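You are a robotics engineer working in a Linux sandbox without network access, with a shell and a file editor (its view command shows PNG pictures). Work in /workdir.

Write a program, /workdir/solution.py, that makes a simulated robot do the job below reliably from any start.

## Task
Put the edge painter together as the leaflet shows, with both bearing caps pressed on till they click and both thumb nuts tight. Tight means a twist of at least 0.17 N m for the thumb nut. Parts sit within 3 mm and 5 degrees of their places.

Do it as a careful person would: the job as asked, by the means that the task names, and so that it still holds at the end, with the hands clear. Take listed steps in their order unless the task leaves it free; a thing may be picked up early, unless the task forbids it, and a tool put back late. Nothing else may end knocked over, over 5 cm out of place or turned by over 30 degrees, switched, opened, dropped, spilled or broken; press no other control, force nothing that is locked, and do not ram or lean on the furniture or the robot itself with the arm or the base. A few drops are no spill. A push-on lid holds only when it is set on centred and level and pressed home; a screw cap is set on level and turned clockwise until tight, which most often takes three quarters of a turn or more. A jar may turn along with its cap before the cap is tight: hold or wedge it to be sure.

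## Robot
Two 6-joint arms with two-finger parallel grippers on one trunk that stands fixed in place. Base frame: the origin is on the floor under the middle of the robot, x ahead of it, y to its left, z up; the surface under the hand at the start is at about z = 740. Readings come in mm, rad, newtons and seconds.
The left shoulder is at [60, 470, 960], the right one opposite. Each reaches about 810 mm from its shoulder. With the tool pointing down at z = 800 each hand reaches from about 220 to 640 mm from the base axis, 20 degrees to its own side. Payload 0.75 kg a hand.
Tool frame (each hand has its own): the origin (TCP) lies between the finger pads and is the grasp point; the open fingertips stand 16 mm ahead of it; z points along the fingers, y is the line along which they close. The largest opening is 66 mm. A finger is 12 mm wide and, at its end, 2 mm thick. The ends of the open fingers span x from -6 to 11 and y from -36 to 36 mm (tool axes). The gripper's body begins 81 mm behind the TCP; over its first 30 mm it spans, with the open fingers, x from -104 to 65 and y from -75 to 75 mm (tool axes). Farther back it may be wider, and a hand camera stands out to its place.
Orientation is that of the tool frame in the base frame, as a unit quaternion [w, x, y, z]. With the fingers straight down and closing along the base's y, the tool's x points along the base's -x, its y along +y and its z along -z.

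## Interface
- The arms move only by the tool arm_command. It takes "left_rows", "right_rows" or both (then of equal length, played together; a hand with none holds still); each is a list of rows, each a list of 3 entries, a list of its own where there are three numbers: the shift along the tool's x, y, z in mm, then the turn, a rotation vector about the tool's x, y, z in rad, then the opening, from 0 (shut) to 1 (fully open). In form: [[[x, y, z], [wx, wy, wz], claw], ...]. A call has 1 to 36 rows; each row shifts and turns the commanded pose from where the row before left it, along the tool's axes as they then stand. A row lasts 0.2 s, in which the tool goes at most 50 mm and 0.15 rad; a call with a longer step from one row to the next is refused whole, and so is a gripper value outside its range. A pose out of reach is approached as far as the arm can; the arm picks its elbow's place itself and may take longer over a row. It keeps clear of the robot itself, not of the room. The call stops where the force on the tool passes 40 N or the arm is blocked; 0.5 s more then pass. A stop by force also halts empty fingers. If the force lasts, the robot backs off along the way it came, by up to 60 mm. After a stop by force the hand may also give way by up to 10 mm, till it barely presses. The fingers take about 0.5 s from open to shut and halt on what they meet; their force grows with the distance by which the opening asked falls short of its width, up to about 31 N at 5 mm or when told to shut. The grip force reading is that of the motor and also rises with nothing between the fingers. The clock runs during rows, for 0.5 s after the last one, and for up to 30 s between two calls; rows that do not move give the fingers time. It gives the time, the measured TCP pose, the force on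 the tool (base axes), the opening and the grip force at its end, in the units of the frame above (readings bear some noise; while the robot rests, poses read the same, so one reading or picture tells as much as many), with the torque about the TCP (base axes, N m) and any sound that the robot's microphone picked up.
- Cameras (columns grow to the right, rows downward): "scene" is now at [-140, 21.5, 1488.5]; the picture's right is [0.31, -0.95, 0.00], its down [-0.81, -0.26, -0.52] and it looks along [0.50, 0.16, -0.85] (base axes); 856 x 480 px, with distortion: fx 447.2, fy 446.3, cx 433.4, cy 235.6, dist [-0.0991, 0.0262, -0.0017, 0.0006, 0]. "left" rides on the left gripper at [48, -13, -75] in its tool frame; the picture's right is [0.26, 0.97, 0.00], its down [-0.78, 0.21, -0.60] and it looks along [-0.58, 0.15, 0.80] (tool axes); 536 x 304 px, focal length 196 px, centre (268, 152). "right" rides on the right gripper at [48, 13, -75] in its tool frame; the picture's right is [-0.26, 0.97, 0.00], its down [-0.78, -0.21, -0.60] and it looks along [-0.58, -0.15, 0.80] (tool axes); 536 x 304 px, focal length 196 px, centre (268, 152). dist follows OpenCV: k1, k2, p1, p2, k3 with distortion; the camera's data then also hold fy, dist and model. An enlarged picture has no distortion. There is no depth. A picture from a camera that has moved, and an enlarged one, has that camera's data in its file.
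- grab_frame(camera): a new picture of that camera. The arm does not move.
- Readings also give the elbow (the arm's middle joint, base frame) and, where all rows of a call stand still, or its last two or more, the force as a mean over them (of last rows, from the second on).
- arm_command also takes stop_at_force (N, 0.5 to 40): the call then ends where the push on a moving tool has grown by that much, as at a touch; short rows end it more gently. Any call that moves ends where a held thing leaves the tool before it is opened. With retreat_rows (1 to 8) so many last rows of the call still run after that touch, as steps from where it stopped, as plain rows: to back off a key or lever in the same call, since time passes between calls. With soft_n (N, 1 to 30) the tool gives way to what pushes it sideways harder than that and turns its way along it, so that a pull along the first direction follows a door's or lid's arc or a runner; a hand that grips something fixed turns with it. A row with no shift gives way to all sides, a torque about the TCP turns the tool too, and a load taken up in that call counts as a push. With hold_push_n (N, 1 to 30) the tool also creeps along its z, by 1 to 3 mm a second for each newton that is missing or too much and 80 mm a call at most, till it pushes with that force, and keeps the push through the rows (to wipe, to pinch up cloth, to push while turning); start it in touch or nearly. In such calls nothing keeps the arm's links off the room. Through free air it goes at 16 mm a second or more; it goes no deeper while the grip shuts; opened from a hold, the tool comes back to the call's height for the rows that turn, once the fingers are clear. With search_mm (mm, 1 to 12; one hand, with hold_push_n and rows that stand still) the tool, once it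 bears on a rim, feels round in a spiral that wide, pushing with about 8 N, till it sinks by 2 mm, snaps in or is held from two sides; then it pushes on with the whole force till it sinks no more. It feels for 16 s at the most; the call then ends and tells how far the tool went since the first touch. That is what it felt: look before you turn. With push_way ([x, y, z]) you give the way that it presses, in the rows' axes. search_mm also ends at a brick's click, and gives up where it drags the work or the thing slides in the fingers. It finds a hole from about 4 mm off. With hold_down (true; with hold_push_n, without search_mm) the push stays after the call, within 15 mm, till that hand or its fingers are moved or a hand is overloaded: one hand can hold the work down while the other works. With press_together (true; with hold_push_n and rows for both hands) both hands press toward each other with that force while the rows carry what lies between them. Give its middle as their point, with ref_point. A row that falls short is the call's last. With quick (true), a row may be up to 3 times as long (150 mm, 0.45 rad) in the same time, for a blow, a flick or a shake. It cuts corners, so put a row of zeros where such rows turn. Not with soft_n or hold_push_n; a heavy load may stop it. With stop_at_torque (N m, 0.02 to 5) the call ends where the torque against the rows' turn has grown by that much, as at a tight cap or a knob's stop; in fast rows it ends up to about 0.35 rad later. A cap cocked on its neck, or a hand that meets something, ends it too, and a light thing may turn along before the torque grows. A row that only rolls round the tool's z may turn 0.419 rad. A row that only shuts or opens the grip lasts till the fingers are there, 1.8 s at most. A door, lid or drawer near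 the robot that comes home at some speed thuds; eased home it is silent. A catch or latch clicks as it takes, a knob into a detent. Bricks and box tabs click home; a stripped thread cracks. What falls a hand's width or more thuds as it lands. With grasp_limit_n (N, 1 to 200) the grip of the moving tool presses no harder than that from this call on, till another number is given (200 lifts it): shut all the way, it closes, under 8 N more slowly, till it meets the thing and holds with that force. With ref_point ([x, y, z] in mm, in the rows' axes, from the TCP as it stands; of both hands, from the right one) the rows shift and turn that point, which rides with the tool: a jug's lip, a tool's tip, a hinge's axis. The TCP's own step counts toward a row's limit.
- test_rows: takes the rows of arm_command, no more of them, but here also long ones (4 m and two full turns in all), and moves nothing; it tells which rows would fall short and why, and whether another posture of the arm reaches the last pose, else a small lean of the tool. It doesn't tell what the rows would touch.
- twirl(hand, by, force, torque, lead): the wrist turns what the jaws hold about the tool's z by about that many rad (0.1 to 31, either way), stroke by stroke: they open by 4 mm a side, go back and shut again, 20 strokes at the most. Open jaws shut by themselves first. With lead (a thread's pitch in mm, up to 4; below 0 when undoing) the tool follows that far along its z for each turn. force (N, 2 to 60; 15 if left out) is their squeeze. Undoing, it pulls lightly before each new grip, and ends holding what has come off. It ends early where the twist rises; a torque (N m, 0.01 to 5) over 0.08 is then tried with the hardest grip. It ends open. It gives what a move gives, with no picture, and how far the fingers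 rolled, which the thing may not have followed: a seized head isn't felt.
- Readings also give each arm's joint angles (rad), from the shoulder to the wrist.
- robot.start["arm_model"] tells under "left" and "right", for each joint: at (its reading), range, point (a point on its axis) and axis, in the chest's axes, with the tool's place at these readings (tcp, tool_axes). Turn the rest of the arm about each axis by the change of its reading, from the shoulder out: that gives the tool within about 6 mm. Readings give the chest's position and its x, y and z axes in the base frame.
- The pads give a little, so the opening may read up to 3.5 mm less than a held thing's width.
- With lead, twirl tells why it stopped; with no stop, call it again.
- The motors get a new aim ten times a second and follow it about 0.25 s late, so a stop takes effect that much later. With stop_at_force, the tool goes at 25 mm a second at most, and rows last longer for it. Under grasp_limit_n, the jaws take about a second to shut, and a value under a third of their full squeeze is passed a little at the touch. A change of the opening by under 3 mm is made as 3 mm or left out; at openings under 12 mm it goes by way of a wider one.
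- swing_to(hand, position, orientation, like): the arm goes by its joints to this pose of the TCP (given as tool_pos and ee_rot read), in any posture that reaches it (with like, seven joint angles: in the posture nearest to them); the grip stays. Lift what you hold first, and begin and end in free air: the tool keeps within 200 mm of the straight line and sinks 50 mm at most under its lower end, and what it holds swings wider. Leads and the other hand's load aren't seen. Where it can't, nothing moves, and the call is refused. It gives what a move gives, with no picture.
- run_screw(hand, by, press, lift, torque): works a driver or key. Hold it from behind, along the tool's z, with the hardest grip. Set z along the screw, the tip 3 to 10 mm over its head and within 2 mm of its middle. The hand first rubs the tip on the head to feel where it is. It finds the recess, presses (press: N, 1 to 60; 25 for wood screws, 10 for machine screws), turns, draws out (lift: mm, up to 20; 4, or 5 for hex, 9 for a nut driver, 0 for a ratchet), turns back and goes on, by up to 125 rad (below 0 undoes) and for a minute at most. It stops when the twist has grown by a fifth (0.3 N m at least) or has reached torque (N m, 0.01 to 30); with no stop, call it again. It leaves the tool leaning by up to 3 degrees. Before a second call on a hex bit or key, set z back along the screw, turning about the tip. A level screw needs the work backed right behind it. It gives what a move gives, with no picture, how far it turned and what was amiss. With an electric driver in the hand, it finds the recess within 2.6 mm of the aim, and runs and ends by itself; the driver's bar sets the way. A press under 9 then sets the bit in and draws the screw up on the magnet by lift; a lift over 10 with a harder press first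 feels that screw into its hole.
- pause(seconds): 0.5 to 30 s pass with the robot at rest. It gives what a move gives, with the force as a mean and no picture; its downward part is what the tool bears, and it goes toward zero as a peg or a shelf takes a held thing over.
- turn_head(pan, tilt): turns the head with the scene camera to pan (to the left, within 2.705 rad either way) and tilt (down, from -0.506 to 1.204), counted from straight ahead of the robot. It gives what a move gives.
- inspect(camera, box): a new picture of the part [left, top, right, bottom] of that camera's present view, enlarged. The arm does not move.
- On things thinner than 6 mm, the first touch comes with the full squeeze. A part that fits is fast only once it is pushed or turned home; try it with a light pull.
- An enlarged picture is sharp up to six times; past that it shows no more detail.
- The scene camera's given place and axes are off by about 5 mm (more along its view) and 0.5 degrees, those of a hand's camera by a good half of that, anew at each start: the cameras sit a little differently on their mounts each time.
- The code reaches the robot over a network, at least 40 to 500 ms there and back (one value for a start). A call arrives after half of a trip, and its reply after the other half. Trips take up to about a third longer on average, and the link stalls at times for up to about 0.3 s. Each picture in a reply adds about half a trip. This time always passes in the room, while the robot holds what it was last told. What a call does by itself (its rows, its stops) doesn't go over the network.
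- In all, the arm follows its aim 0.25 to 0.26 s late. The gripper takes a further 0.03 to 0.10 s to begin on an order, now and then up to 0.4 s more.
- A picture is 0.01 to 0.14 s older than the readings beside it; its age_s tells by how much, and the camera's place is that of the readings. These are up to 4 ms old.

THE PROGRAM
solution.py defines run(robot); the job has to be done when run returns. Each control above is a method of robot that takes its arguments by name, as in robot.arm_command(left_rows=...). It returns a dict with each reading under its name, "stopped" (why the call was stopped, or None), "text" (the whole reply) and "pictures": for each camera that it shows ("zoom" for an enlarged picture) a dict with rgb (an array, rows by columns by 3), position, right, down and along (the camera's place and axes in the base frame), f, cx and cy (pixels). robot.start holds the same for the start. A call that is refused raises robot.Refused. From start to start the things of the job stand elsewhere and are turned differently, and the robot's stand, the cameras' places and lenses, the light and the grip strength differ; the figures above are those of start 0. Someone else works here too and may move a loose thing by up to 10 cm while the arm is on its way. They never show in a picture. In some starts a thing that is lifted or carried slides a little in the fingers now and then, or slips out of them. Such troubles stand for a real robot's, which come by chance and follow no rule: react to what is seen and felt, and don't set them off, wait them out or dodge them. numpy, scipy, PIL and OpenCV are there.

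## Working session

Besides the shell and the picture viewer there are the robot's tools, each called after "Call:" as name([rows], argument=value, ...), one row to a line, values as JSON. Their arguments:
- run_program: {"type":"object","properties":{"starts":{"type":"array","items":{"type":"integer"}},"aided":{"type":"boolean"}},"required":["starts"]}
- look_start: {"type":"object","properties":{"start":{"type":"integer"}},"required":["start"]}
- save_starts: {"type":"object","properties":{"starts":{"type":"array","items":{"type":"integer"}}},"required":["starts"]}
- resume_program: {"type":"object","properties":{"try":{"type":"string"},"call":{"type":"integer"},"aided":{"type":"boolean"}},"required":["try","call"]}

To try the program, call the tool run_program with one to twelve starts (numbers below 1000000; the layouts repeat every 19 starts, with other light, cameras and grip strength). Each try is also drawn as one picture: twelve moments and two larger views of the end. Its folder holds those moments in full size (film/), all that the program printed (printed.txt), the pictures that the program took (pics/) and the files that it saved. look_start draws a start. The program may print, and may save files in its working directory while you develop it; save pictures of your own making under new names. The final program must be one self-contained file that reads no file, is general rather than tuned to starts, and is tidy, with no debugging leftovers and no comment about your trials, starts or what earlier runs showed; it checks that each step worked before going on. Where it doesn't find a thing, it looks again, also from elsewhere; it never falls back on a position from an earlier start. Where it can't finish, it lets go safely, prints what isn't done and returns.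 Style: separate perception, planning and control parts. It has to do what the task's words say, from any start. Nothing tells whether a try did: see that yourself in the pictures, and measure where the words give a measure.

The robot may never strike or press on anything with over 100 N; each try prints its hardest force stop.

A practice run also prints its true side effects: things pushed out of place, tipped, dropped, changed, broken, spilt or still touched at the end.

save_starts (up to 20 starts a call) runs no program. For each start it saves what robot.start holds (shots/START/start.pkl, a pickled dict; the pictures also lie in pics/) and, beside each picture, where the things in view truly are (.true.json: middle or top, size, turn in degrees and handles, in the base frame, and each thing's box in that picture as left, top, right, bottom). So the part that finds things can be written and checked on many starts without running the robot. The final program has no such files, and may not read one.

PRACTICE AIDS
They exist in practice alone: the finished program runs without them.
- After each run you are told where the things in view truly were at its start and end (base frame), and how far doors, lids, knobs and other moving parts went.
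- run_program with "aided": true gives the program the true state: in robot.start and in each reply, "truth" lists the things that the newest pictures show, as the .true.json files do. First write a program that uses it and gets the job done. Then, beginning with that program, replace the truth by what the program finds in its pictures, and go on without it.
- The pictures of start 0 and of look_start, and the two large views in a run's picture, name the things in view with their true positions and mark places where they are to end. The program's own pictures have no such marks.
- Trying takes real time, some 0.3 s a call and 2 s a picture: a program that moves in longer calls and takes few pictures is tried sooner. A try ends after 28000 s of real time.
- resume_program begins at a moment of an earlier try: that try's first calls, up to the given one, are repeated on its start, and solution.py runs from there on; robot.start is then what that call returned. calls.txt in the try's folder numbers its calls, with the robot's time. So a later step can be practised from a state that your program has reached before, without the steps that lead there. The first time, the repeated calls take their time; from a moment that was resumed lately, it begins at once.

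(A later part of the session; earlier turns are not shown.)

View /workdir/v/a.png

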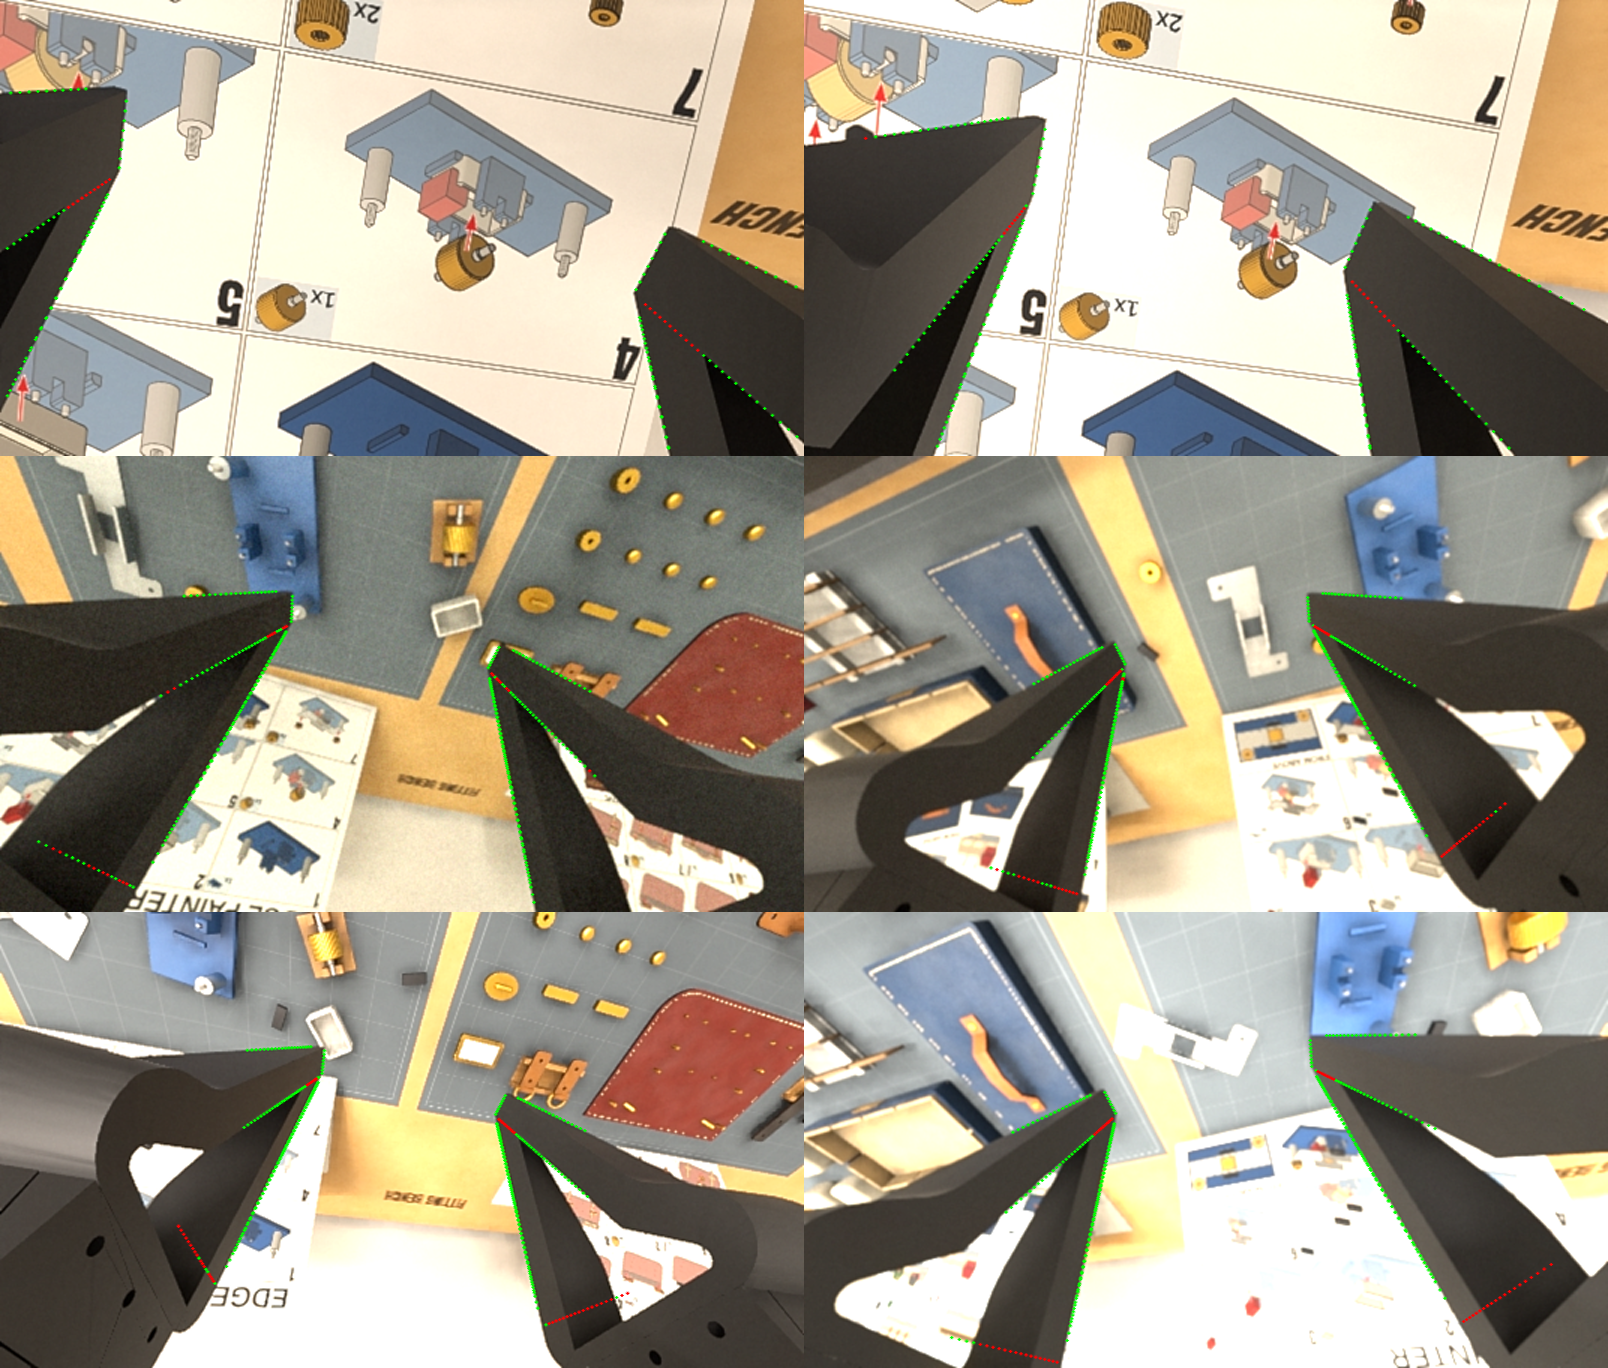

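```bash
cd /workdir; ls -la . dev src runs; wc -l src/* dev/*.py; cat src/a_geom.py src/c_shape.py
```

```text
.:
total 52
drwxr-xr-x  9 agent agent 4096 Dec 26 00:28 .
drwxr-xr-x 22 root  root  4096 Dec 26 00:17 ..
drwxr-xr-x  2 agent agent 4096 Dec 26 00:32 dev
-rw-r--r--  1 agent agent  703 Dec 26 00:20 mont.py
drwxr-xr-x  2 agent agent 4096 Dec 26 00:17 pics
-rwxr-xr-x  1 agent agent   62 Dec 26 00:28 r.sh
drwxr-xr-x  7 agent agent 4096 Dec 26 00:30 runs
drwxr-xr-x 21 agent agent 4096 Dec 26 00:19 shots
-rw-r--r--  1 agent agent 5809 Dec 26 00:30 solution.py
drwxr-xr-x  2 agent agent 4096 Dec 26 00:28 src
drwxr-xr-x  3 agent agent 4096 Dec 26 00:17 start0
drwxr-xr-x  2 agent agent 4096 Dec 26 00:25 v

dev:
total 76
drwxr-xr-x 2 agent agent 4096 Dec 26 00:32 .
drwxr-xr-x 9 agent agent 4096 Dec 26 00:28 ..
-rw-r--r-- 1 agent agent 2364 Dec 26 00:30 base0.py
-rw-r--r-- 1 agent agent 3213 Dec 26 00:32 bundle.py
-rw-r--r-- 1 agent agent 1382 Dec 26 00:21 e1.py
-rw-r--r-- 1 agent agent 1868 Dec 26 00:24 e2.py
-rw-r--r-- 1 agent agent 2130 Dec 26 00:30 e3.py
-rw-r--r-- 1 agent agent  641 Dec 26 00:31 grid.py
-rw-r--r-- 1 agent agent 1315 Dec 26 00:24 kin0.py
-rw-r--r-- 1 agent agent 1370 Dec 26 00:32 par.pkl
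-rw-r--r-- 1 agent agent 6835 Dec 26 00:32 parts0.py
-rw-r--r-- 1 agent agent 1365 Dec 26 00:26 rect.py
-rw-r--r-- 1 agent agent  599 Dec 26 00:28 t1.py
-rw-r--r-- 1 agent agent  895 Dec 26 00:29 t2.py
-rw-r--r-- 1 agent agent 1344 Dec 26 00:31 t3.py
-rw-r--r-- 1 agent agent 1485 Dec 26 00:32 t4.py
-rw-r--r-- 1 agent agent  349 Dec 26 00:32 t5.py
-rw-r--r-- 1 agent agent 1028 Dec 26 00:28 tools.py

runs:
total 28
drwxr-xr-x 7 agent agent 4096 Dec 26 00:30 .
drwxr-xr-x 9 agent agent 4096 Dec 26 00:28 ..
drwxr-xr-x 3 agent agent 4096 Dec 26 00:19 002_start1
drwxr-xr-x 4 agent agent 4096 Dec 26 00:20 003_start1
drwxr-xr-x 4 agent agent 4096 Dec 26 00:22 004_start1
drwxr-xr-x 4 agent agent 4096 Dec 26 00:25 005_start1
drwxr-xr-x 4 agent agent 4096 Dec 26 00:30 006_start1

src:
total 32
drwxr-xr-x 2 agent agent 4096 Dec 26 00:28 .
drwxr-xr-x 9 agent agent 4096 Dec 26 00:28 ..
-rw-r--r-- 1 agent agent 2036 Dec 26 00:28 a_geom.py
-rw-r--r-- 1 agent agent 6275 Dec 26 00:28 c_shape.py
-rw-r--r-- 1 agent agent 8952 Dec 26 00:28 e_fit.py
   84 src/a_geom.py
  114 src/c_shape.py
  161 src/e_fit.py
   42 dev/base0.py
   60 dev/bundle.py
   29 dev/e1.py
   36 dev/e2.py
   40 dev/e3.py
   10 dev/grid.py
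   20 dev/kin0.py
  117 dev/parts0.py
   22 dev/rect.py
   10 dev/t1.py
   21 dev/t2.py
   20 dev/t3.py
   25 dev/t4.py
    6 dev/t5.py
   18 dev/tools.py
  835 total
"""Assembles the edge painter with two soft arms that are guided by their hand cameras.

Lengths are in mm and angles in rad; a pose is a 4 x 4 matrix. The file has five parts: geometry,
models of the things, perception, planning and control; the job itself comes last.
"""
import itertools

import cv2
import numpy as np
from scipy.spatial import ConvexHull
from scipy.spatial.transform import Rotation

# ======================================================================== geometry

DEG = np.pi / 180
EX, EY, EZ = np.eye(3)


def rot(vector):
    """Rotation matrix of a rotation vector."""
    return cv2.Rodrigues(np.asarray(vector, float))[0]


def rotvec(matrix):
    return Rotation.from_matrix(matrix[:3, :3]).as_rotvec()


def pose(position=(0, 0, 0), rotation=None):
    result = np.eye(4)
    result[:3, 3] = position
    if rotation is not None:
        result[:3, :3] = rotation
    return result


def turn(axis, angle):
    return pose(rotation=rot(axis * angle))


def shift(x=0.0, y=0.0, z=0.0):
    return pose((x, y, z))


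def inv(p):
    return pose(-p[:3, :3].T @ p[:3, 3], p[:3, :3].T)


def apply(p, points):
    return np.asarray(points, float) @ p[:3, :3].T + p[:3, 3]


def nudged(p, step):
    """The pose shifted by step[:3] and turned about its own origin by step[3:], in outer axes."""
    return pose(p[:3, 3] + step[:3], rot(step[3:]) @ p[:3, :3])


def offset(p, reference):
    """The step for which nudged(reference, step) is p."""
    return np.r_[p[:3, 3] - reference[:3, 3], rotvec(p[:3, :3] @ reference[:3, :3].T)]


def unit(v):
    return v / np.maximum(np.linalg.norm(v, axis=-1, keepdims=True), 1e-9)


def norm(v):
    return float(np.linalg.norm(v))


def wrap(angle, period=2 * np.pi):
    return (angle + period / 2) % period - period / 2


def heading(v):
    return float(np.arctan2(v[1], v[0]))


def angle_between(a, b):
    return float(np.arccos(np.clip(unit(a) @ unit(b), -1, 1)))


def corners(low, high):
    return np.array(list(itertools.product(*zip(low, high))), float)


# ======================================================================== models

class Shape:
    """A rigid thing: sample points on its edges, and convex solids that hide what lies behind them.

    An edge sample holds its place, its direction, the normals of the two faces that meet there, the
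    radius by which it is rounded, a weight and a kind.
    """
    EDGE, BARREL, LINE = 0, 1, 2

    def __init__(self, spacing):
        self.spacing = spacing
        self.samples = np.zeros((0, 15))
        self.solids = []

    def _add(self, points, along, first, second, radius, weight, kind):
        block = np.zeros((len(points), 15))
        for k, column in enumerate((points, along, first, second)):
            block[:, 3 * k:3 * k + 3] = column
        block[:, 12:] = radius, weight, kind
        self.samples = np.vstack([self.samples, block])

    def edge(self, a, b, first, second, radius=0.0, weight=1.0, kind=EDGE, trim=0.6):
        a, b = np.asarray(a, float), np.asarray(b, float)
        length = norm(b - a)
        count = max(1, round((length - 2 * trim) / self.spacing))
        along = (b - a) / length
        places = trim + (np.arange(count) + 0.5) / count * (length - 2 * trim)
        inward = radius * (np.asarray(first) + second) / (1 + np.dot(first, second)) if kind == self.EDGE else 0
        self._add(a - inward + places[:, None] * along, along, first, second, radius, weight, kind)

    def ring(self, centre, axis, radius, hole=False, weight=1.0, rounding=0.0):
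        """The rim of a round face that looks along axis, or of a hole in such a face."""
        count = max(10, round(2 * np.pi * radius / self.spacing))
        u = unit(np.cross(axis, EX if abs(axis[0]) < 0.9 else EY))
        angles = np.arange(count)[:, None] * 2 * np.pi / count
        out = np.cos(angles) * u + np.sin(angles) * np.cross(axis, u)
        side = -out if hole else out
        self._add(centre + radius * out - rounding * (side + axis), np.cross(axis, out), axis, side, rounding, weight, self.EDGE)

    def solid(self, points, shrink=0.15):
        planes = np.unique(ConvexHull(points).equations.round(5), axis=0)
        planes[:, 3] += shrink
        self.solids.append(planes)

    def block(self, low, high, shrink=0.15):
        self.solid(corners(low, high), shrink)

    def prism(self, outline, axis, start, end, radius=0.0, weights=(1, 1, 1), corner=0.0):
        """Edges of an outline (anticlockwise about the axis) drawn out from start to end.

        The weights are those of the edges at the start, along the axis and at the end.
        """
        w = np.eye(3)[axis]
        points = np.asarray(outline, float) @ np.eye(3)[[(axis + 1) % 3, (axis + 2) % 3]]
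        following = np.roll(points, -1, 0)
        normals = unit(np.cross(following - points, w))
        for k, (a, b, n) in enumerate(zip(points, following, normals)):
            for level, facing, weight in ((start, -w, weights[0]), (end, w, weights[2])):
                if weight and norm(b - a) > 2 * corner + 1.5:
                    self.edge(a + level * w, b + level * w, facing, n, radius, weight, trim=0.6 + 0.7 * max(corner, radius))
            if weights[1] and np.cross(normals[k - 1], n) @ w > 0:
                self.edge(a + start * w, a + end * w, normals[k - 1], n, max(corner, radius), weights[1], trim=0.6 + radius)

    def box(self, low, high, radius=0.0, weights=(1, 1, 1), corner=0.0):
        outline = [(low[0], low[1]), (high[0], low[1]), (high[0], high[1]), (low[0], high[1])]
        self.prism(outline, 2, low[2], high[2], radius, weights, corner)
        self.block(low, high, 0.15 + 0.45 * max(radius, corner))

    def cylinder(self, start, end, radius, weights=(1, 1, 1), rounding=0.0):
        start, end = np.asarray(start, float), np.asarray(end, float)
        axis = unit(end - start)
        for centre, facing, weight in ((start, -axis, weights[0]), (end, axis, weights[2])):
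            if weight:
                self.ring(centre, facing, radius, weight=weight, rounding=rounding)
        if weights[1]:
            for side in (1, -1):
                self.edge(start, end, 0, 0, side * radius, weights[1], self.BARREL, 0.5 + rounding)
        u = unit(np.cross(axis, EX if abs(axis[0]) < 0.9 else EY))
        rim = np.array([rot(axis * k * np.pi / 6) @ u * radius for k in range(12)])
        self.solid(np.vstack([start + rim, end + rim]), 0.1 + 0.4 * rounding)

    def seen_from(self, eye):
        """Places, directions, weights and kinds of the samples that face the eye, and which are outlines."""
        s = self.samples
        points, along, first, second = s[:, 0:3], s[:, 3:6], s[:, 6:9], s[:, 9:12]
        radius, weight, kind = s[:, 12:13], s[:, 13], s[:, 14]
        sight = unit(eye - points)
        a, b = (first * sight).sum(1), (second * sight).sum(1)
        across = unit(np.cross(along, sight))
        middle = unit(first + second)
        outline = (kind == self.BARREL) | ((kind == self.EDGE) & (np.minimum(a, b) < 0.06))
        sign = np.where((across * middle).sum(1) < 0, -1.0, 1.0)[:, None]
        points = points + radius * np.where(outline[:, None], across * sign, middle)
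        facing = (kind != self.EDGE) | (np.maximum(a, b) > 0.1)
        facing &= np.abs((along * sight).sum(1)) < 0.97
        weight = weight * np.where((kind == self.EDGE) & ~outline, 0.6 / (1 + radius[:, 0]) ** 2, 1.0)
        return points[facing], along[facing], weight[facing], kind[facing], outline[facing]

    def hides(self, points, eye):
        """Whether the solids stand between each point and the eye."""
        hidden = np.zeros(len(points), bool)
        if self.solids and len(points):
            planes = np.vstack(self.solids)
            starts = np.cumsum([0] + [len(s) for s in self.solids[:-1]])
            here = points @ planes[:, :3].T + planes[:, 3]
            there = eye @ planes[:, :3].T + planes[:, 3]
            crossing = here / np.where(np.abs(here - there) < 1e-9, 1e-9, here - there)
            enter = np.where(here > 0, np.where(there > 0, 2.0, crossing), 0.0)
            leave = np.where((here <= 0) & (there > 0), crossing, 1.0)
            hidden = (np.maximum.reduceat(enter, starts, 1) < np.minimum.reduceat(leave, starts, 1)).any(1)
        return hidden
```

```bash
cd /workdir; cat src/e_fit.py; cat dev/parts0.py dev/bundle.py dev/tools.py
```

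```text
# ======================================================================== perception: fitting models to pictures

class Picture:
    """A picture without distortion, with its lens and the pose that the robot gives for its camera."""

    def __init__(self, data):
        self.rgb = np.asarray(data["rgb"], np.float32)
        self.f = float(data["f"])
        self.centre = np.array([data["cx"], data["cy"]], float) - 0.5
        u, _, v = np.linalg.svd(np.column_stack([data["right"], data["down"], data["along"]]))
        self.camera = pose(data["position"], u @ v)
        self.size = np.array(self.rgb.shape[1::-1])
        if data.get("dist") is not None:
            lens = np.array([[self.f, 0, self.centre[0]], [0, data.get("fy", self.f), self.centre[1]], [0, 0, 1]])
            ideal = lens.copy()
            ideal[1, 1] = self.f
            self.rgb = cv2.undistort(self.rgb, lens, np.asarray(data["dist"], float), None, ideal)
        self.tone = 16 * np.sqrt(cv2.GaussianBlur(self.rgb, (0, 0), 0.6).clip(0) + 4)

    def project(self, points):
        """Pixels of points that are given in the camera's axes."""
        return self.centre + self.f * points[..., :2] / np.maximum(points[..., 2:], 1.0)

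    def rays(self, pixels):
        flat = (np.asarray(pixels, float) - self.centre) / self.f
        return np.concatenate([flat, np.ones(flat.shape[:-1] + (1,))], -1)

    def contains(self, pixels, margin=0):
        return ((pixels >= margin) & (pixels <= self.size - 1 - margin)).all(-1)

    def sample(self, image, pixels):
        grid = pixels.reshape(len(pixels), -1, 2).astype(np.float32)
        values = cv2.remap(image, grid, None, cv2.INTER_LINEAR, borderMode=cv2.BORDER_REPLICATE)
        return values.reshape(pixels.shape[:-1] + image.shape[2:])


class Body:
    """A shape at a pose. With a spread (6 standard deviations along its own axes) a fit may move it."""

    def __init__(self, shape, place, spread=None, visible=True):
        self.shape, self.pose, self.prior, self.visible = shape, place, place, visible
        self.information = None
        if spread is not None:
            axes = np.kron(np.eye(2), place[:3, :3])
            self.information = axes @ np.diag(np.asarray(spread, float) ** -2) @ axes.T
        self.support, self.count, self.covariance = 0.0, 0, None


class Traces:
    """For one picture: the visible edge samples of all bodies, and the edges found across each of them."""
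    PEAKS = 5

    def __init__(self, picture, camera, bodies, reach, stride=1):
        self.picture = picture
        to_camera = inv(camera.pose)
        eyes = [apply(inv(body.pose), camera.pose[:3, 3]) for body in bodies]
        blocks = []
        for index, body in enumerate(bodies):
            if not body.visible or not len(body.shape.samples):
                continue
            points, along, weight, kind, outline = (c[::stride] for c in body.shape.seen_from(eyes[index]))
            seen = apply(to_camera @ body.pose, points)
            keep = np.flatnonzero((seen[:, 2] > 25) & picture.contains(picture.project(seen), 3))
            for other, eye in zip(bodies, eyes):
                keep = keep[~other.shape.hides(apply(inv(other.pose) @ body.pose, points[keep]), eye)]
            pixels = picture.project(seen[keep])
            ahead = picture.project(apply(to_camera @ body.pose, points[keep] + 0.1 * along[keep])) - pixels
            apart = np.linalg.norm(ahead, axis=1) * 10 * body.shape.spacing * stride
            blocks.append(np.column_stack([np.full(len(keep), index), points[keep], pixels, unit(ahead),
                                           weight[keep] * np.clip(apart / 4, 0.2, 1.0), kind[keep], outline[keep]]))
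        table = np.vstack(blocks) if blocks else np.zeros((0, 11))
        self.body, self.points, self.pixels = table[:, 0].astype(int), table[:, 1:4], table[:, 4:6]
        self.along, self.weight = table[:, 6:8], table[:, 8]
        self.across = self.along[:, ::-1] * [1, -1]
        self.line, self.outline = table[:, 9] == Shape.LINE, table[:, 10] > 0
        if len(table) and reach:
            self._search(int(np.ceil(reach)) + 3)

    def _search(self, reach):
        steps = np.arange(-reach, reach + 1.0)
        grid = (self.pixels[:, None, None] + steps[None, :, None, None] * self.across[:, None, None]
                + np.arange(-2.4, 2.5, 1.2)[None, None, :, None] * self.along[:, None, None])
        profile = self.picture.sample(self.picture.tone, grid).mean(2)
        slope = np.linalg.norm(profile[:, 3:-1] - profile[:, 1:-3], axis=2) / 2
        grey = profile.mean(2)
        ridge = 2.5 * (grey[:, 2:-2] - np.maximum(grey[:, 4:], grey[:, :-4]) * 0.5 - (grey[:, 4:] + grey[:, :-4]) * 0.25)
        response = np.where(self.line[:, None], ridge, slope)
        left, mid, right = response[:, :-2], response[:, 1:-1], response[:, 2:]
        height = np.where((mid > left) & (mid >= right), mid.clip(0), 0)
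        place = steps[3:-3] + 0.5 * (left - right) / np.minimum(left - 2 * mid + right, -1e-6)
        best = np.argsort(-height, 1)[:, :self.PEAKS + reach // 6]
        height = np.take_along_axis(height, best, 1)
        self.found = np.take_along_axis(place, best, 1).clip(-reach, reach)
        self.strength = height ** 2 / (height ** 2 + 5.0 ** 2) * np.sqrt(height / (height.max(1, keepdims=True) + 1e-6))

    def linearise(self, camera, bodies):
        """Each sample's shift across its edge since the search, and how that grows as its body or the camera moves."""
        places = np.array([body.pose for body in bodies])[self.body]
        lever = np.einsum("nij,nj->ni", places[:, :3, :3], self.points)
        world = lever + places[:, :3, 3]
        seen = apply(inv(camera.pose), world)
        moved = ((self.picture.project(seen) - self.pixels) * self.across).sum(1)
        depth = np.maximum(seen[:, 2:], 1.0)
        gradient = self.picture.f / depth * np.column_stack([self.across, -(self.across * seen[:, :2] / depth).sum(1)])
        gradient = gradient @ camera.pose[:3, :3].T
        return (moved, np.hstack([gradient, np.cross(lever, gradient)]),
                -np.hstack([gradient, np.cross(world - camera.pose[:3, 3], gradient)]))

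    def match(self, moved, blur):
        """The distance from each sample to the edge that suits it, and the trust in that edge."""
        gaps = self.found - moved[:, None]
        liking = self.strength * np.exp(-0.5 * (gaps / blur) ** 2)
        total = liking.sum(1)
        return (liking * gaps).sum(1) / (total + 1e-9), total / (total + 0.15)


def fit(pictures, camera, bodies, blurs=(5.0, 3.0, 1.8, 1.1)):
    """Moves the camera and the bodies, as far as their spreads allow, till their edges lie on the pictures' edges.

    All pictures come from the same camera pose. Each body is told which share of its edges was found.
    """
    free = [b for b in [camera] + bodies if b.information is not None]
    slot = {id(b): slice(6 * k, 6 * k + 6) for k, b in enumerate(free)}
    traces, normal = [], np.eye(6 * len(free))
    for blur in blurs:
        traces = [Traces(p, camera, bodies, 2.5 * blur + 1, 2 if blur > 2.5 else 1) for p in pictures]
        traces = [t for t in traces if len(t.body)]
        for _ in range(5):
            normal, right = np.zeros((6 * len(free),) * 2), np.zeros(6 * len(free))
            for b in free:
                normal[slot[id(b)], slot[id(b)]] = b.information
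                right[slot[id(b)]] = b.information @ offset(b.prior, b.pose)
            for trace in traces:
                moved, by_body, by_camera = trace.linearise(camera, bodies)
                gap, trust = trace.match(moved, blur)
                jacobian = np.zeros((len(gap), len(right)))
                if id(camera) in slot:
                    jacobian[:, slot[id(camera)]] = by_camera
                for index, b in enumerate(bodies):
                    if id(b) in slot:
                        jacobian[trace.body == index, slot[id(b)]] = by_body[trace.body == index]
                weighted = jacobian * (trust * trace.weight / blur ** 2)[:, None]
                normal += weighted.T @ jacobian
                right += weighted.T @ gap
            step = np.linalg.solve(normal, right)
            for b in free:
                b.pose = nudged(b.pose, 1.3 * step[slot[id(b)]])
    covariance = np.linalg.inv(normal)
    for b in free:
        b.covariance = covariance[slot[id(b)], slot[id(b)]]
    hits, totals, counts = np.zeros((3, len(bodies)))
    for trace in traces:
        trust = trace.match(trace.linearise(camera, bodies)[0], 0.9)[1]
        hits += np.bincount(trace.body, trust * trace.weight, len(bodies))
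        totals += np.bincount(trace.body, trace.weight, len(bodies))
        counts += np.bincount(trace.body, minlength=len(bodies))
    for b, hit, total, count in zip(bodies, hits, totals, counts):
        b.support, b.count = hit / max(total, 1e-6), int(count)
    return traces

def O(p): return type('P',(),p)
PAR={}
PAR['frame']=dict(L=80,W=42,H=10,pr=1.0,px=14,py0=19,py1=29,ph=42,sw=3.8,sz=31,pinx=9,piny=24,pinr=2,pinh=48,sx=62,sy=28,pilr=8,pilh=50,str=3,sth=64.5,r0=29,r1=33,rw=15,rh=15,r0b=29,r1b=33)
def frame_shape(p):
    p=O(p); s=Shape(2.0)
    s.box((-p.L,-p.W,0),(p.L,p.W,p.H),p.pr,(0.6,1,1))
    for k in (1,-1):
        y0,y1=sorted((k*p.py0,k*p.py1))
        s.prism([(p.H,-p.px),(p.ph,-p.px),(p.ph,-p.sw),(p.sz,-p.sw),(p.sz,p.sw),(p.ph,p.sw),(p.ph,p.px),(p.H,p.px)],1,y0,y1,0.3)
        s.block((-p.px,y0,0),(p.px,y1,p.sz),0.3)
        for j in (1,-1):
            x0,x1=sorted((j*p.sw,j*p.px)); s.block((x0,y0,0),(x1,y1,p.ph),0.3)
            s.cylinder((j*p.pinx,k*p.piny,p.ph),(j*p.pinx,k*p.piny,p.pinh),p.pinr,(0,0.5,0.3),1.0)
        s.cylinder((k*p.sx,k*p.sy,p.H),(k*p.sx,k*p.sy,p.pilh),p.pilr,(0.3,1,1.5))
        s.cylinder((k*p.sx,k*p.sy,p.pilh),(k*p.sx,k*p.sy,p.sth),p.str,(0,1,0.5),1.5)
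        x0,x1=(p.r0,p.r1) if k>0 else (-p.r1b,-p.r0b)
        s.box((x0,-p.rw,p.H),(x1,p.rw,p.rh),0.3,(0.3,0.5,1))
    return s
PAR['mat']=dict(x0=-6,x1=372,y0=-10,y1=470,b=12,g=50)
def mat_shape(p):
    p=O(p);s=Shape(4.0)
    for k in range(1,7): s.edge((p.g*k,5,0),(p.g*k,455,0),EZ,EZ,kind=Shape.LINE)
    for k in range(1,9): s.edge((10,p.g*k,0),(355,p.g*k,0),EZ,EZ,kind=Shape.LINE)
    s.prism([(p.x0,p.y0),(p.x1,p.y0),(p.x1,p.y1),(p.x0,p.y1)],2,-1,0,weights=(0,0,1))
    c=[(p.x0+p.b,p.y0+p.b,0),(p.x1-p.b,p.y0+p.b,0),(p.x1-p.b,p.y1-p.b,0),(p.x0+p.b,p.y1-p.b,0)]
    for k in range(4): s.edge(c[k],c[k-1],EZ,EZ,kind=Shape.LINE)
    return s
PAR['trough']=dict(L=28,W=18,H=22,r=1.0,c=3,l=25,w=15,ri=0.8,fl=3,rb=1.0)
def trough_shape(p):
    p=O(p);s=Shape(1.5)
    out=[(-p.L,-p.W),(p.L,-p.W),(p.L,p.W),(-p.L,p.W)]
    s.prism(out,2,0,p.H,p.r,(0,1,1),p.c);s.prism(out,2,0,p.H,p.rb,(1,0,0),p.c)
    s.prism([(-p.l,-p.w),(-p.l,p.w),(p.l,p.w),(p.l,-p.w)],2,0,p.H,p.ri,(0,0,1),1.5)
    for k in (1,-1):
        s.block((k*p.l,-16,0),(k*p.L,16,p.H),0.6);s.block((-26,k*p.w,0),(26,k*p.W,p.H),0.6)
    s.block((-26,-16,0),(26,16,p.fl),0.6)
    return s
PAR['wiper']=dict(L=8.5,W=14.5,H=22,s0=-2,s1=2,sh=8,r=0.2)
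def wiper_shape(p):
    p=O(p);s=Shape(1.0)
    s.prism([(0,-p.L),(p.H,-p.L),(p.H,p.L),(0,p.L),(0,p.s1),(p.sh,p.s1),(p.sh,p.s0),(0,p.s0)],1,-p.W,p.W,p.r)
    s.block((-p.L,-p.W,p.sh),(p.L,p.W,p.H),0.25);s.block((-p.L,-p.W,0),(p.s0,p.W,p.H),0.25);s.block((p.s1,-p.W,0),(p.L,p.W,p.H),0.25)
    return s
PAR['roller']=dict(R=15.8,W=12,cr=4,cy=18,ar=3,ay=28,rr=1.0)
def roller_shape(p):
    p=O(p);s=Shape(1.5)
    s.cylinder((0,-p.W,0),(0,p.W,0),p.R,rounding=p.rr)
    for k in (1,-1):
        s.cylinder((0,k*p.W,0),(0,k*p.cy,0),p.cr,(0.5,1,0.5),0.5)
        s.cylinder((0,k*p.cy,0),(0,k*p.ay,0),p.ar,(0,1,1),0.3)
    return s
PAR['cradle']=dict(L=25,W=30,H=5,px=12,py0=20,py1=28,ph=28,sw=4,sz=21)
def cradle_shape(p):
    p=O(p);s=Shape(1.5)
    s.box((-p.L,-p.W,0),(p.L,p.W,p.H),0.8,(0.6,1,1))
    for k in (1,-1):
        y0,y1=sorted((k*p.py0,k*p.py1))
        s.prism([(p.H,-p.px),(p.ph,-p.px),(p.ph,-p.sw),(p.sz,-p.sw),(p.sz,p.sw),(p.ph,p.sw),(p.ph,p.px),(p.H,p.px)],1,y0,y1,0.5)
        s.block((-p.px,y0,0),(p.px,y1,p.sz),0.4)
        for j in (1,-1):
            x0,x1=sorted((j*p.sw,j*p.px)); s.block((x0,y0,0),(x1,y1,p.ph),0.4)
    return s
PAR['cap']=dict(L=15,W=5,H=6,c=2,hx=9,hr=2.3)
def cap_shape(p):
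    p=O(p);s=Shape(0.8)
    s.box((-p.L,-p.W,-p.H),(p.L,p.W,p.H),0.0,corner=p.c)
    for k in (1,-1): s.ring(np.array([k*p.hx,0,-p.H]),-EZ,p.hr,True,0.5)
    return s
PAR['nut']=dict(R=10.7,H=14,r=3.7,rr=0.6)
def nut_shape(p):
    p=O(p);s=Shape(0.8)
    s.cylinder((0,0,0),(0,0,p.H),p.R,rounding=p.rr)
    s.ring(np.array([0,0,p.H]),EZ,p.r,True);s.ring(np.zeros(3),-EZ,p.r,True)
    return s
PAR['deck']=dict(L=76,W=16.5,T=3,e0=48,ey=40.5,hx=62,hy=28,hr=3.6,fx=30,f0=13.5,f1=16.5,fh=17,wx=14.5)
def deck_shape(p):
    p=O(p);s=Shape(2.0)
    for k in (1,-1):
        o=[(p.fx,-p.W),(p.L,-p.W),(p.L,p.ey),(p.e0,p.ey),(p.e0,p.W),(p.fx,p.W)]
        o=[(k*x,k*y) for x,y in o]
        for a,b in zip(o[:-1],o[1:]):
            n=unit(np.cross(np.r_[b,0]-np.r_[a,0],EZ))
            s.edge((*a,p.T),(*b,p.T),EZ,n,trim=3);s.edge((*a,0),(*b,0),-EZ,n,weight=0.3,trim=3)
        s.edge((k*p.wx,-13,p.T),(k*p.wx,13,p.T),EZ,-k*EX)
        s.block((k*p.wx,-p.W,0),(k*p.L,p.W,p.T));s.block((k*p.e0,0,0),(k*p.L,k*p.ey,p.T))
        s.ring(np.array([k*p.hx,k*p.hy,p.T]),EZ,p.hr,True,1.5)
        y0,y1=sorted((k*p.f0,k*p.f1));s.box((-p.fx,y0,0),(p.fx,y1,p.fh),0.4,(0.3,1,1))
    return s
PAR['finger']=dict(y0=0.0,k=10.5,ax=10.6,az=21.5,bx=1.7,bz=21.0,b2=-17.5,ot=1.5,fx=22.1,fy=21,cx=4.14,cz=4.24,dx=-14.5,dz=-49.4,hx=12.6,hz=-37.1,ex=19,ez=-49.4,kx=20,kz=-45,kr=8,ky=26.7,fz=-32.75)
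def finger_shape(p,side):
    p=O(p);s=Shape(1.5)
    def I(x,z): return np.array([x,side*(p.y0+p.k*0.01*(p.az-z)),z])
    def line(a,b,w=1): s.edge(a,b,-side*EY,-side*EY,weight=w,trim=1.5) if False else s._add(a+np.linspace(0.06,0.94,max(3,int(round(norm(b-a)/1.5/4))*4))[:,None]*(b-a),unit(b-a),0,0,0,w,Shape.BARREL)
    A,Bq=I(p.ax,p.az),I(p.bx,p.bz);Fo=np.array([p.fx,side*p.fy,p.fz])
    line(A,Bq,2);line(Bq,I(p.b2,-45));Ao=A+side*p.ot*EY;line(Ao,Ao+0.6*(Fo-Ao))
    line(I(p.cx,p.cz),I(p.dx,p.dz),0.5);line(I(p.cx,p.cz),I(p.hx,p.hz),0.5);line(I(p.dx,p.dz),I(8,p.ez),0.5)
    return s
def finger_hull(p,side,grow):
    p=O(p);s=Shape(1.5)
    def I(x,z): return np.array([x,side*(p.y0+p.k*0.01*(p.az-z)),z])
    o=side*EY
    s.solid([I(p.ax,p.az),I(p.bx,p.bz),I(p.ax,p.az)+p.ot*o,I(p.bx,p.bz)+p.ot*o,I(p.b2-2,-53),I(p.b2-2,-53)+19*o,I(p.fx,p.fz),[p.fx,side*p.fy,p.fz],I(20,-53),I(20,-53)+19*o],-grow)
    s.solid([[p.kx+p.kr*np.cos(a),side*y,p.kz+p.kr*np.sin(a)] for a in np.arange(12)*np.pi/6 for y in (6.5,p.ky)],-grow)
    s.block((-20,side*8,-80),(22,side*28,-50),-grow)
    return s
PAR['fingerL']=PAR['fingerR']=PAR['finger']
MK=dict(finger=lambda p:finger_shape(p,1),hullP=lambda p:finger_hull(PAR['finger'],1,1.0),hullM=lambda p:finger_hull(PAR['finger'],-1,1.0),frame=frame_shape,mat=mat_shape,trough=trough_shape,wiper=wiper_shape,roller=roller_shape,cradle=cradle_shape,cap=cap_shape,nut=nut_shape,deck=deck_shape)
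PAR['hullP']=PAR['hullM']={}
del PAR['fingerL'],PAR['fingerR']
import os,pickle
if os.path.exists('/workdir/dev/par.pkl'):
    for k,v in pickle.load(open('/workdir/dev/par.pkl','rb')).items(): PAR[k].update({a:b for a,b in v.items() if a in PAR[k]})
SHP={k:MK[k](PAR[k]) for k in MK}
def world1():
    W=[('mat',shift(221,-110,740)),('frame',flat(400,95,173)),('trough',flat(498,245,34)),('roller',flat(402,231,-66,764)),('cradle',flat(402,231,-66)),('wiper',flat(227,136,-139)),('deck',flat(427,-96,54)),
     ('cap',flat(495,179,-14,745)@turn(EX,np.pi/2)),('cap',flat(413,336,-74,745)@turn(EX,np.pi/2)),('nut',flat(296,241,0)),('nut',flat(246,-114,0))]
    return W
from scipy.spatial import cKDTree
def bundle(views,free_par,blurs,sig=1.0):
    """views: list of (pictures,camera Body,bodies); bodies carry .name"""
    free=[];
    for pics,cam,bodies in views:
        for b in [cam]+bodies:
            if b.information is not None and all(b is not f for f in free): free.append(b)
    slot={id(b):slice(6*k,6*k+6) for k,b in enumerate(free)};n0=6*len(free);N=n0+len(free_par)
    p0=np.array([PAR[k][a] for k,a in free_par],float)
    for blur in blurs:
        for k in MK: SHP[k]=MK[k](PAR[k])
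        pert=[MK[k]({**PAR[k],a:PAR[k][a]+0.01}) for k,a in free_par]
        data=[]
        for pics,cam,bodies in views:
            for b in bodies: b.shape=SHP[b.name]
            for p in pics:
                t=Traces(p,cam,bodies,2.5*blur+1)
                if not len(t.body): continue
                J=np.zeros((len(t.body),len(free_par)))
                for bi,b in enumerate(bodies):
                    m=np.flatnonzero(t.body==bi)
                    if not len(m): continue
                    eye=apply(inv(b.pose),cam.pose[:3,3])
                    for j,(k,a) in enumerate(free_par):
                        if k!=b.name: continue
                        pts=pert[j].seen_from(eye)[0];d,i=cKDTree(pts).query(t.points[m])
                        dp=p.project(apply(inv(cam.pose)@b.pose,pts[i]))-t.pixels[m]
                        J[m,j]=np.where(d<0.05,(dp*t.across[m]).sum(1)/0.01,0)
                data.append((t,cam,bodies,J))
        dp=np.zeros(len(free_par));cur=np.array([PAR[k][a] for k,a in free_par],float)
        for it in range(6):
            H=np.zeros((N,N));g=np.zeros(N)
            for b in free: H[slot[id(b)],slot[id(b)]]=b.information;g[slot[id(b)]]=b.information@offset(b.prior,b.pose)
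            H[n0:,n0:]=np.eye(len(dp))/sig**2;g[n0:]=(p0-cur-dp)/sig**2
            for t,cam,bodies,Jp in data:
                moved,jb,jc=t.linearise(cam,bodies);gap,tr=t.match(moved+Jp@dp,blur)
                cols=[np.arange(n0,N)];Js=[Jp]
                if id(cam) in slot: cols.append(np.arange(N)[slot[id(cam)]]);Js.append(jc)
                for bi,b in enumerate(bodies):
                    if id(b) in slot: cols.append(np.arange(N)[slot[id(b)]]);Js.append(jb*(t.body==bi)[:,None])
                c=np.concatenate(cols);J=np.hstack(Js);Wj=J*(tr*t.weight/blur**2)[:,None]
                H[np.ix_(c,c)]+=Wj.T@J;g[c]+=Wj.T@gap
            s=np.linalg.solve(H,g)*1.2
            for b in free: b.pose=nudged(b.pose,s[slot[id(b)]])
            dp+=s[n0:]
        for (k,a),d in zip(free_par,dp): PAR[k][a]+=d
    for k in MK: SHP[k]=MK[k](PAR[k])
    for pics,cam,bodies in views:
        for b in bodies: b.shape=SHP[b.name]
    sd=np.sqrt(np.diag(np.linalg.inv(H)))[n0:]
    last=None
    for (k,a),s in zip(free_par,sd):
        if k!=last: print('\n'+k,end=': ');last=k
        print('%s=%.2f(%.2f)'%(a,PAR[k][a],s),end=' ')
    print()
def B(name,T,spread=None,visible=True):
    b=Body(SHP[name],T,spread,visible);b.name=name;return b
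def savepar(): pickle.dump(PAR,open('/workdir/dev/par.pkl','wb'))
def reading_pose(r,h):
    q=r[h+'_ee_rot'];return pose(r[h+'_tool_pos'],Rotation.from_quat(list(q[1:])+list(q[:1])).as_matrix())
import json,glob,pickle,os,sys,time
np.set_printoptions(suppress=True,precision=2,linewidth=200)
def load(f):
    f=f.replace('.png','');c=json.load(open(f+'.json'));c['rgb']=cv2.imread(f+'.png')[...,::-1];return Picture(c)
def draw(pic,cam,bodies,scale=2,gain=1.0):
    im=cv2.resize(np.clip(pic.rgb[...,::-1]*gain,0,255).astype('u1'),None,fx=scale,fy=scale,interpolation=cv2.INTER_CUBIC)
    t=Traces(pic,cam,bodies,4)
    if len(t.body):
        gap,tr=t.match(np.zeros(len(t.body)),0.9)
        for p,w in zip(t.pixels,tr):
            cv2.circle(im,tuple(np.round(((p+0.5)*scale-0.5)*16).astype(int)),16,(0,255,0) if w>0.4 else (0,0,255),-1,cv2.LINE_AA,4)
    return im
def tile(ims,out,cols=2):
    h=max(i.shape[0] for i in ims);w=max(i.shape[1] for i in ims);rows=(len(ims)+cols-1)//cols
    M=np.zeros((rows*h,cols*w,3),np.uint8)
    for k,i in enumerate(ims): M[(k//cols)*h:(k//cols)*h+i.shape[0],(k%cols)*w:(k%cols)*w+i.shape[1]]=i
    cv2.imwrite(out,M)
def flat(x,y,yaw,z=740): return pose((x,y,z),rot(EZ*yaw*DEG))
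```

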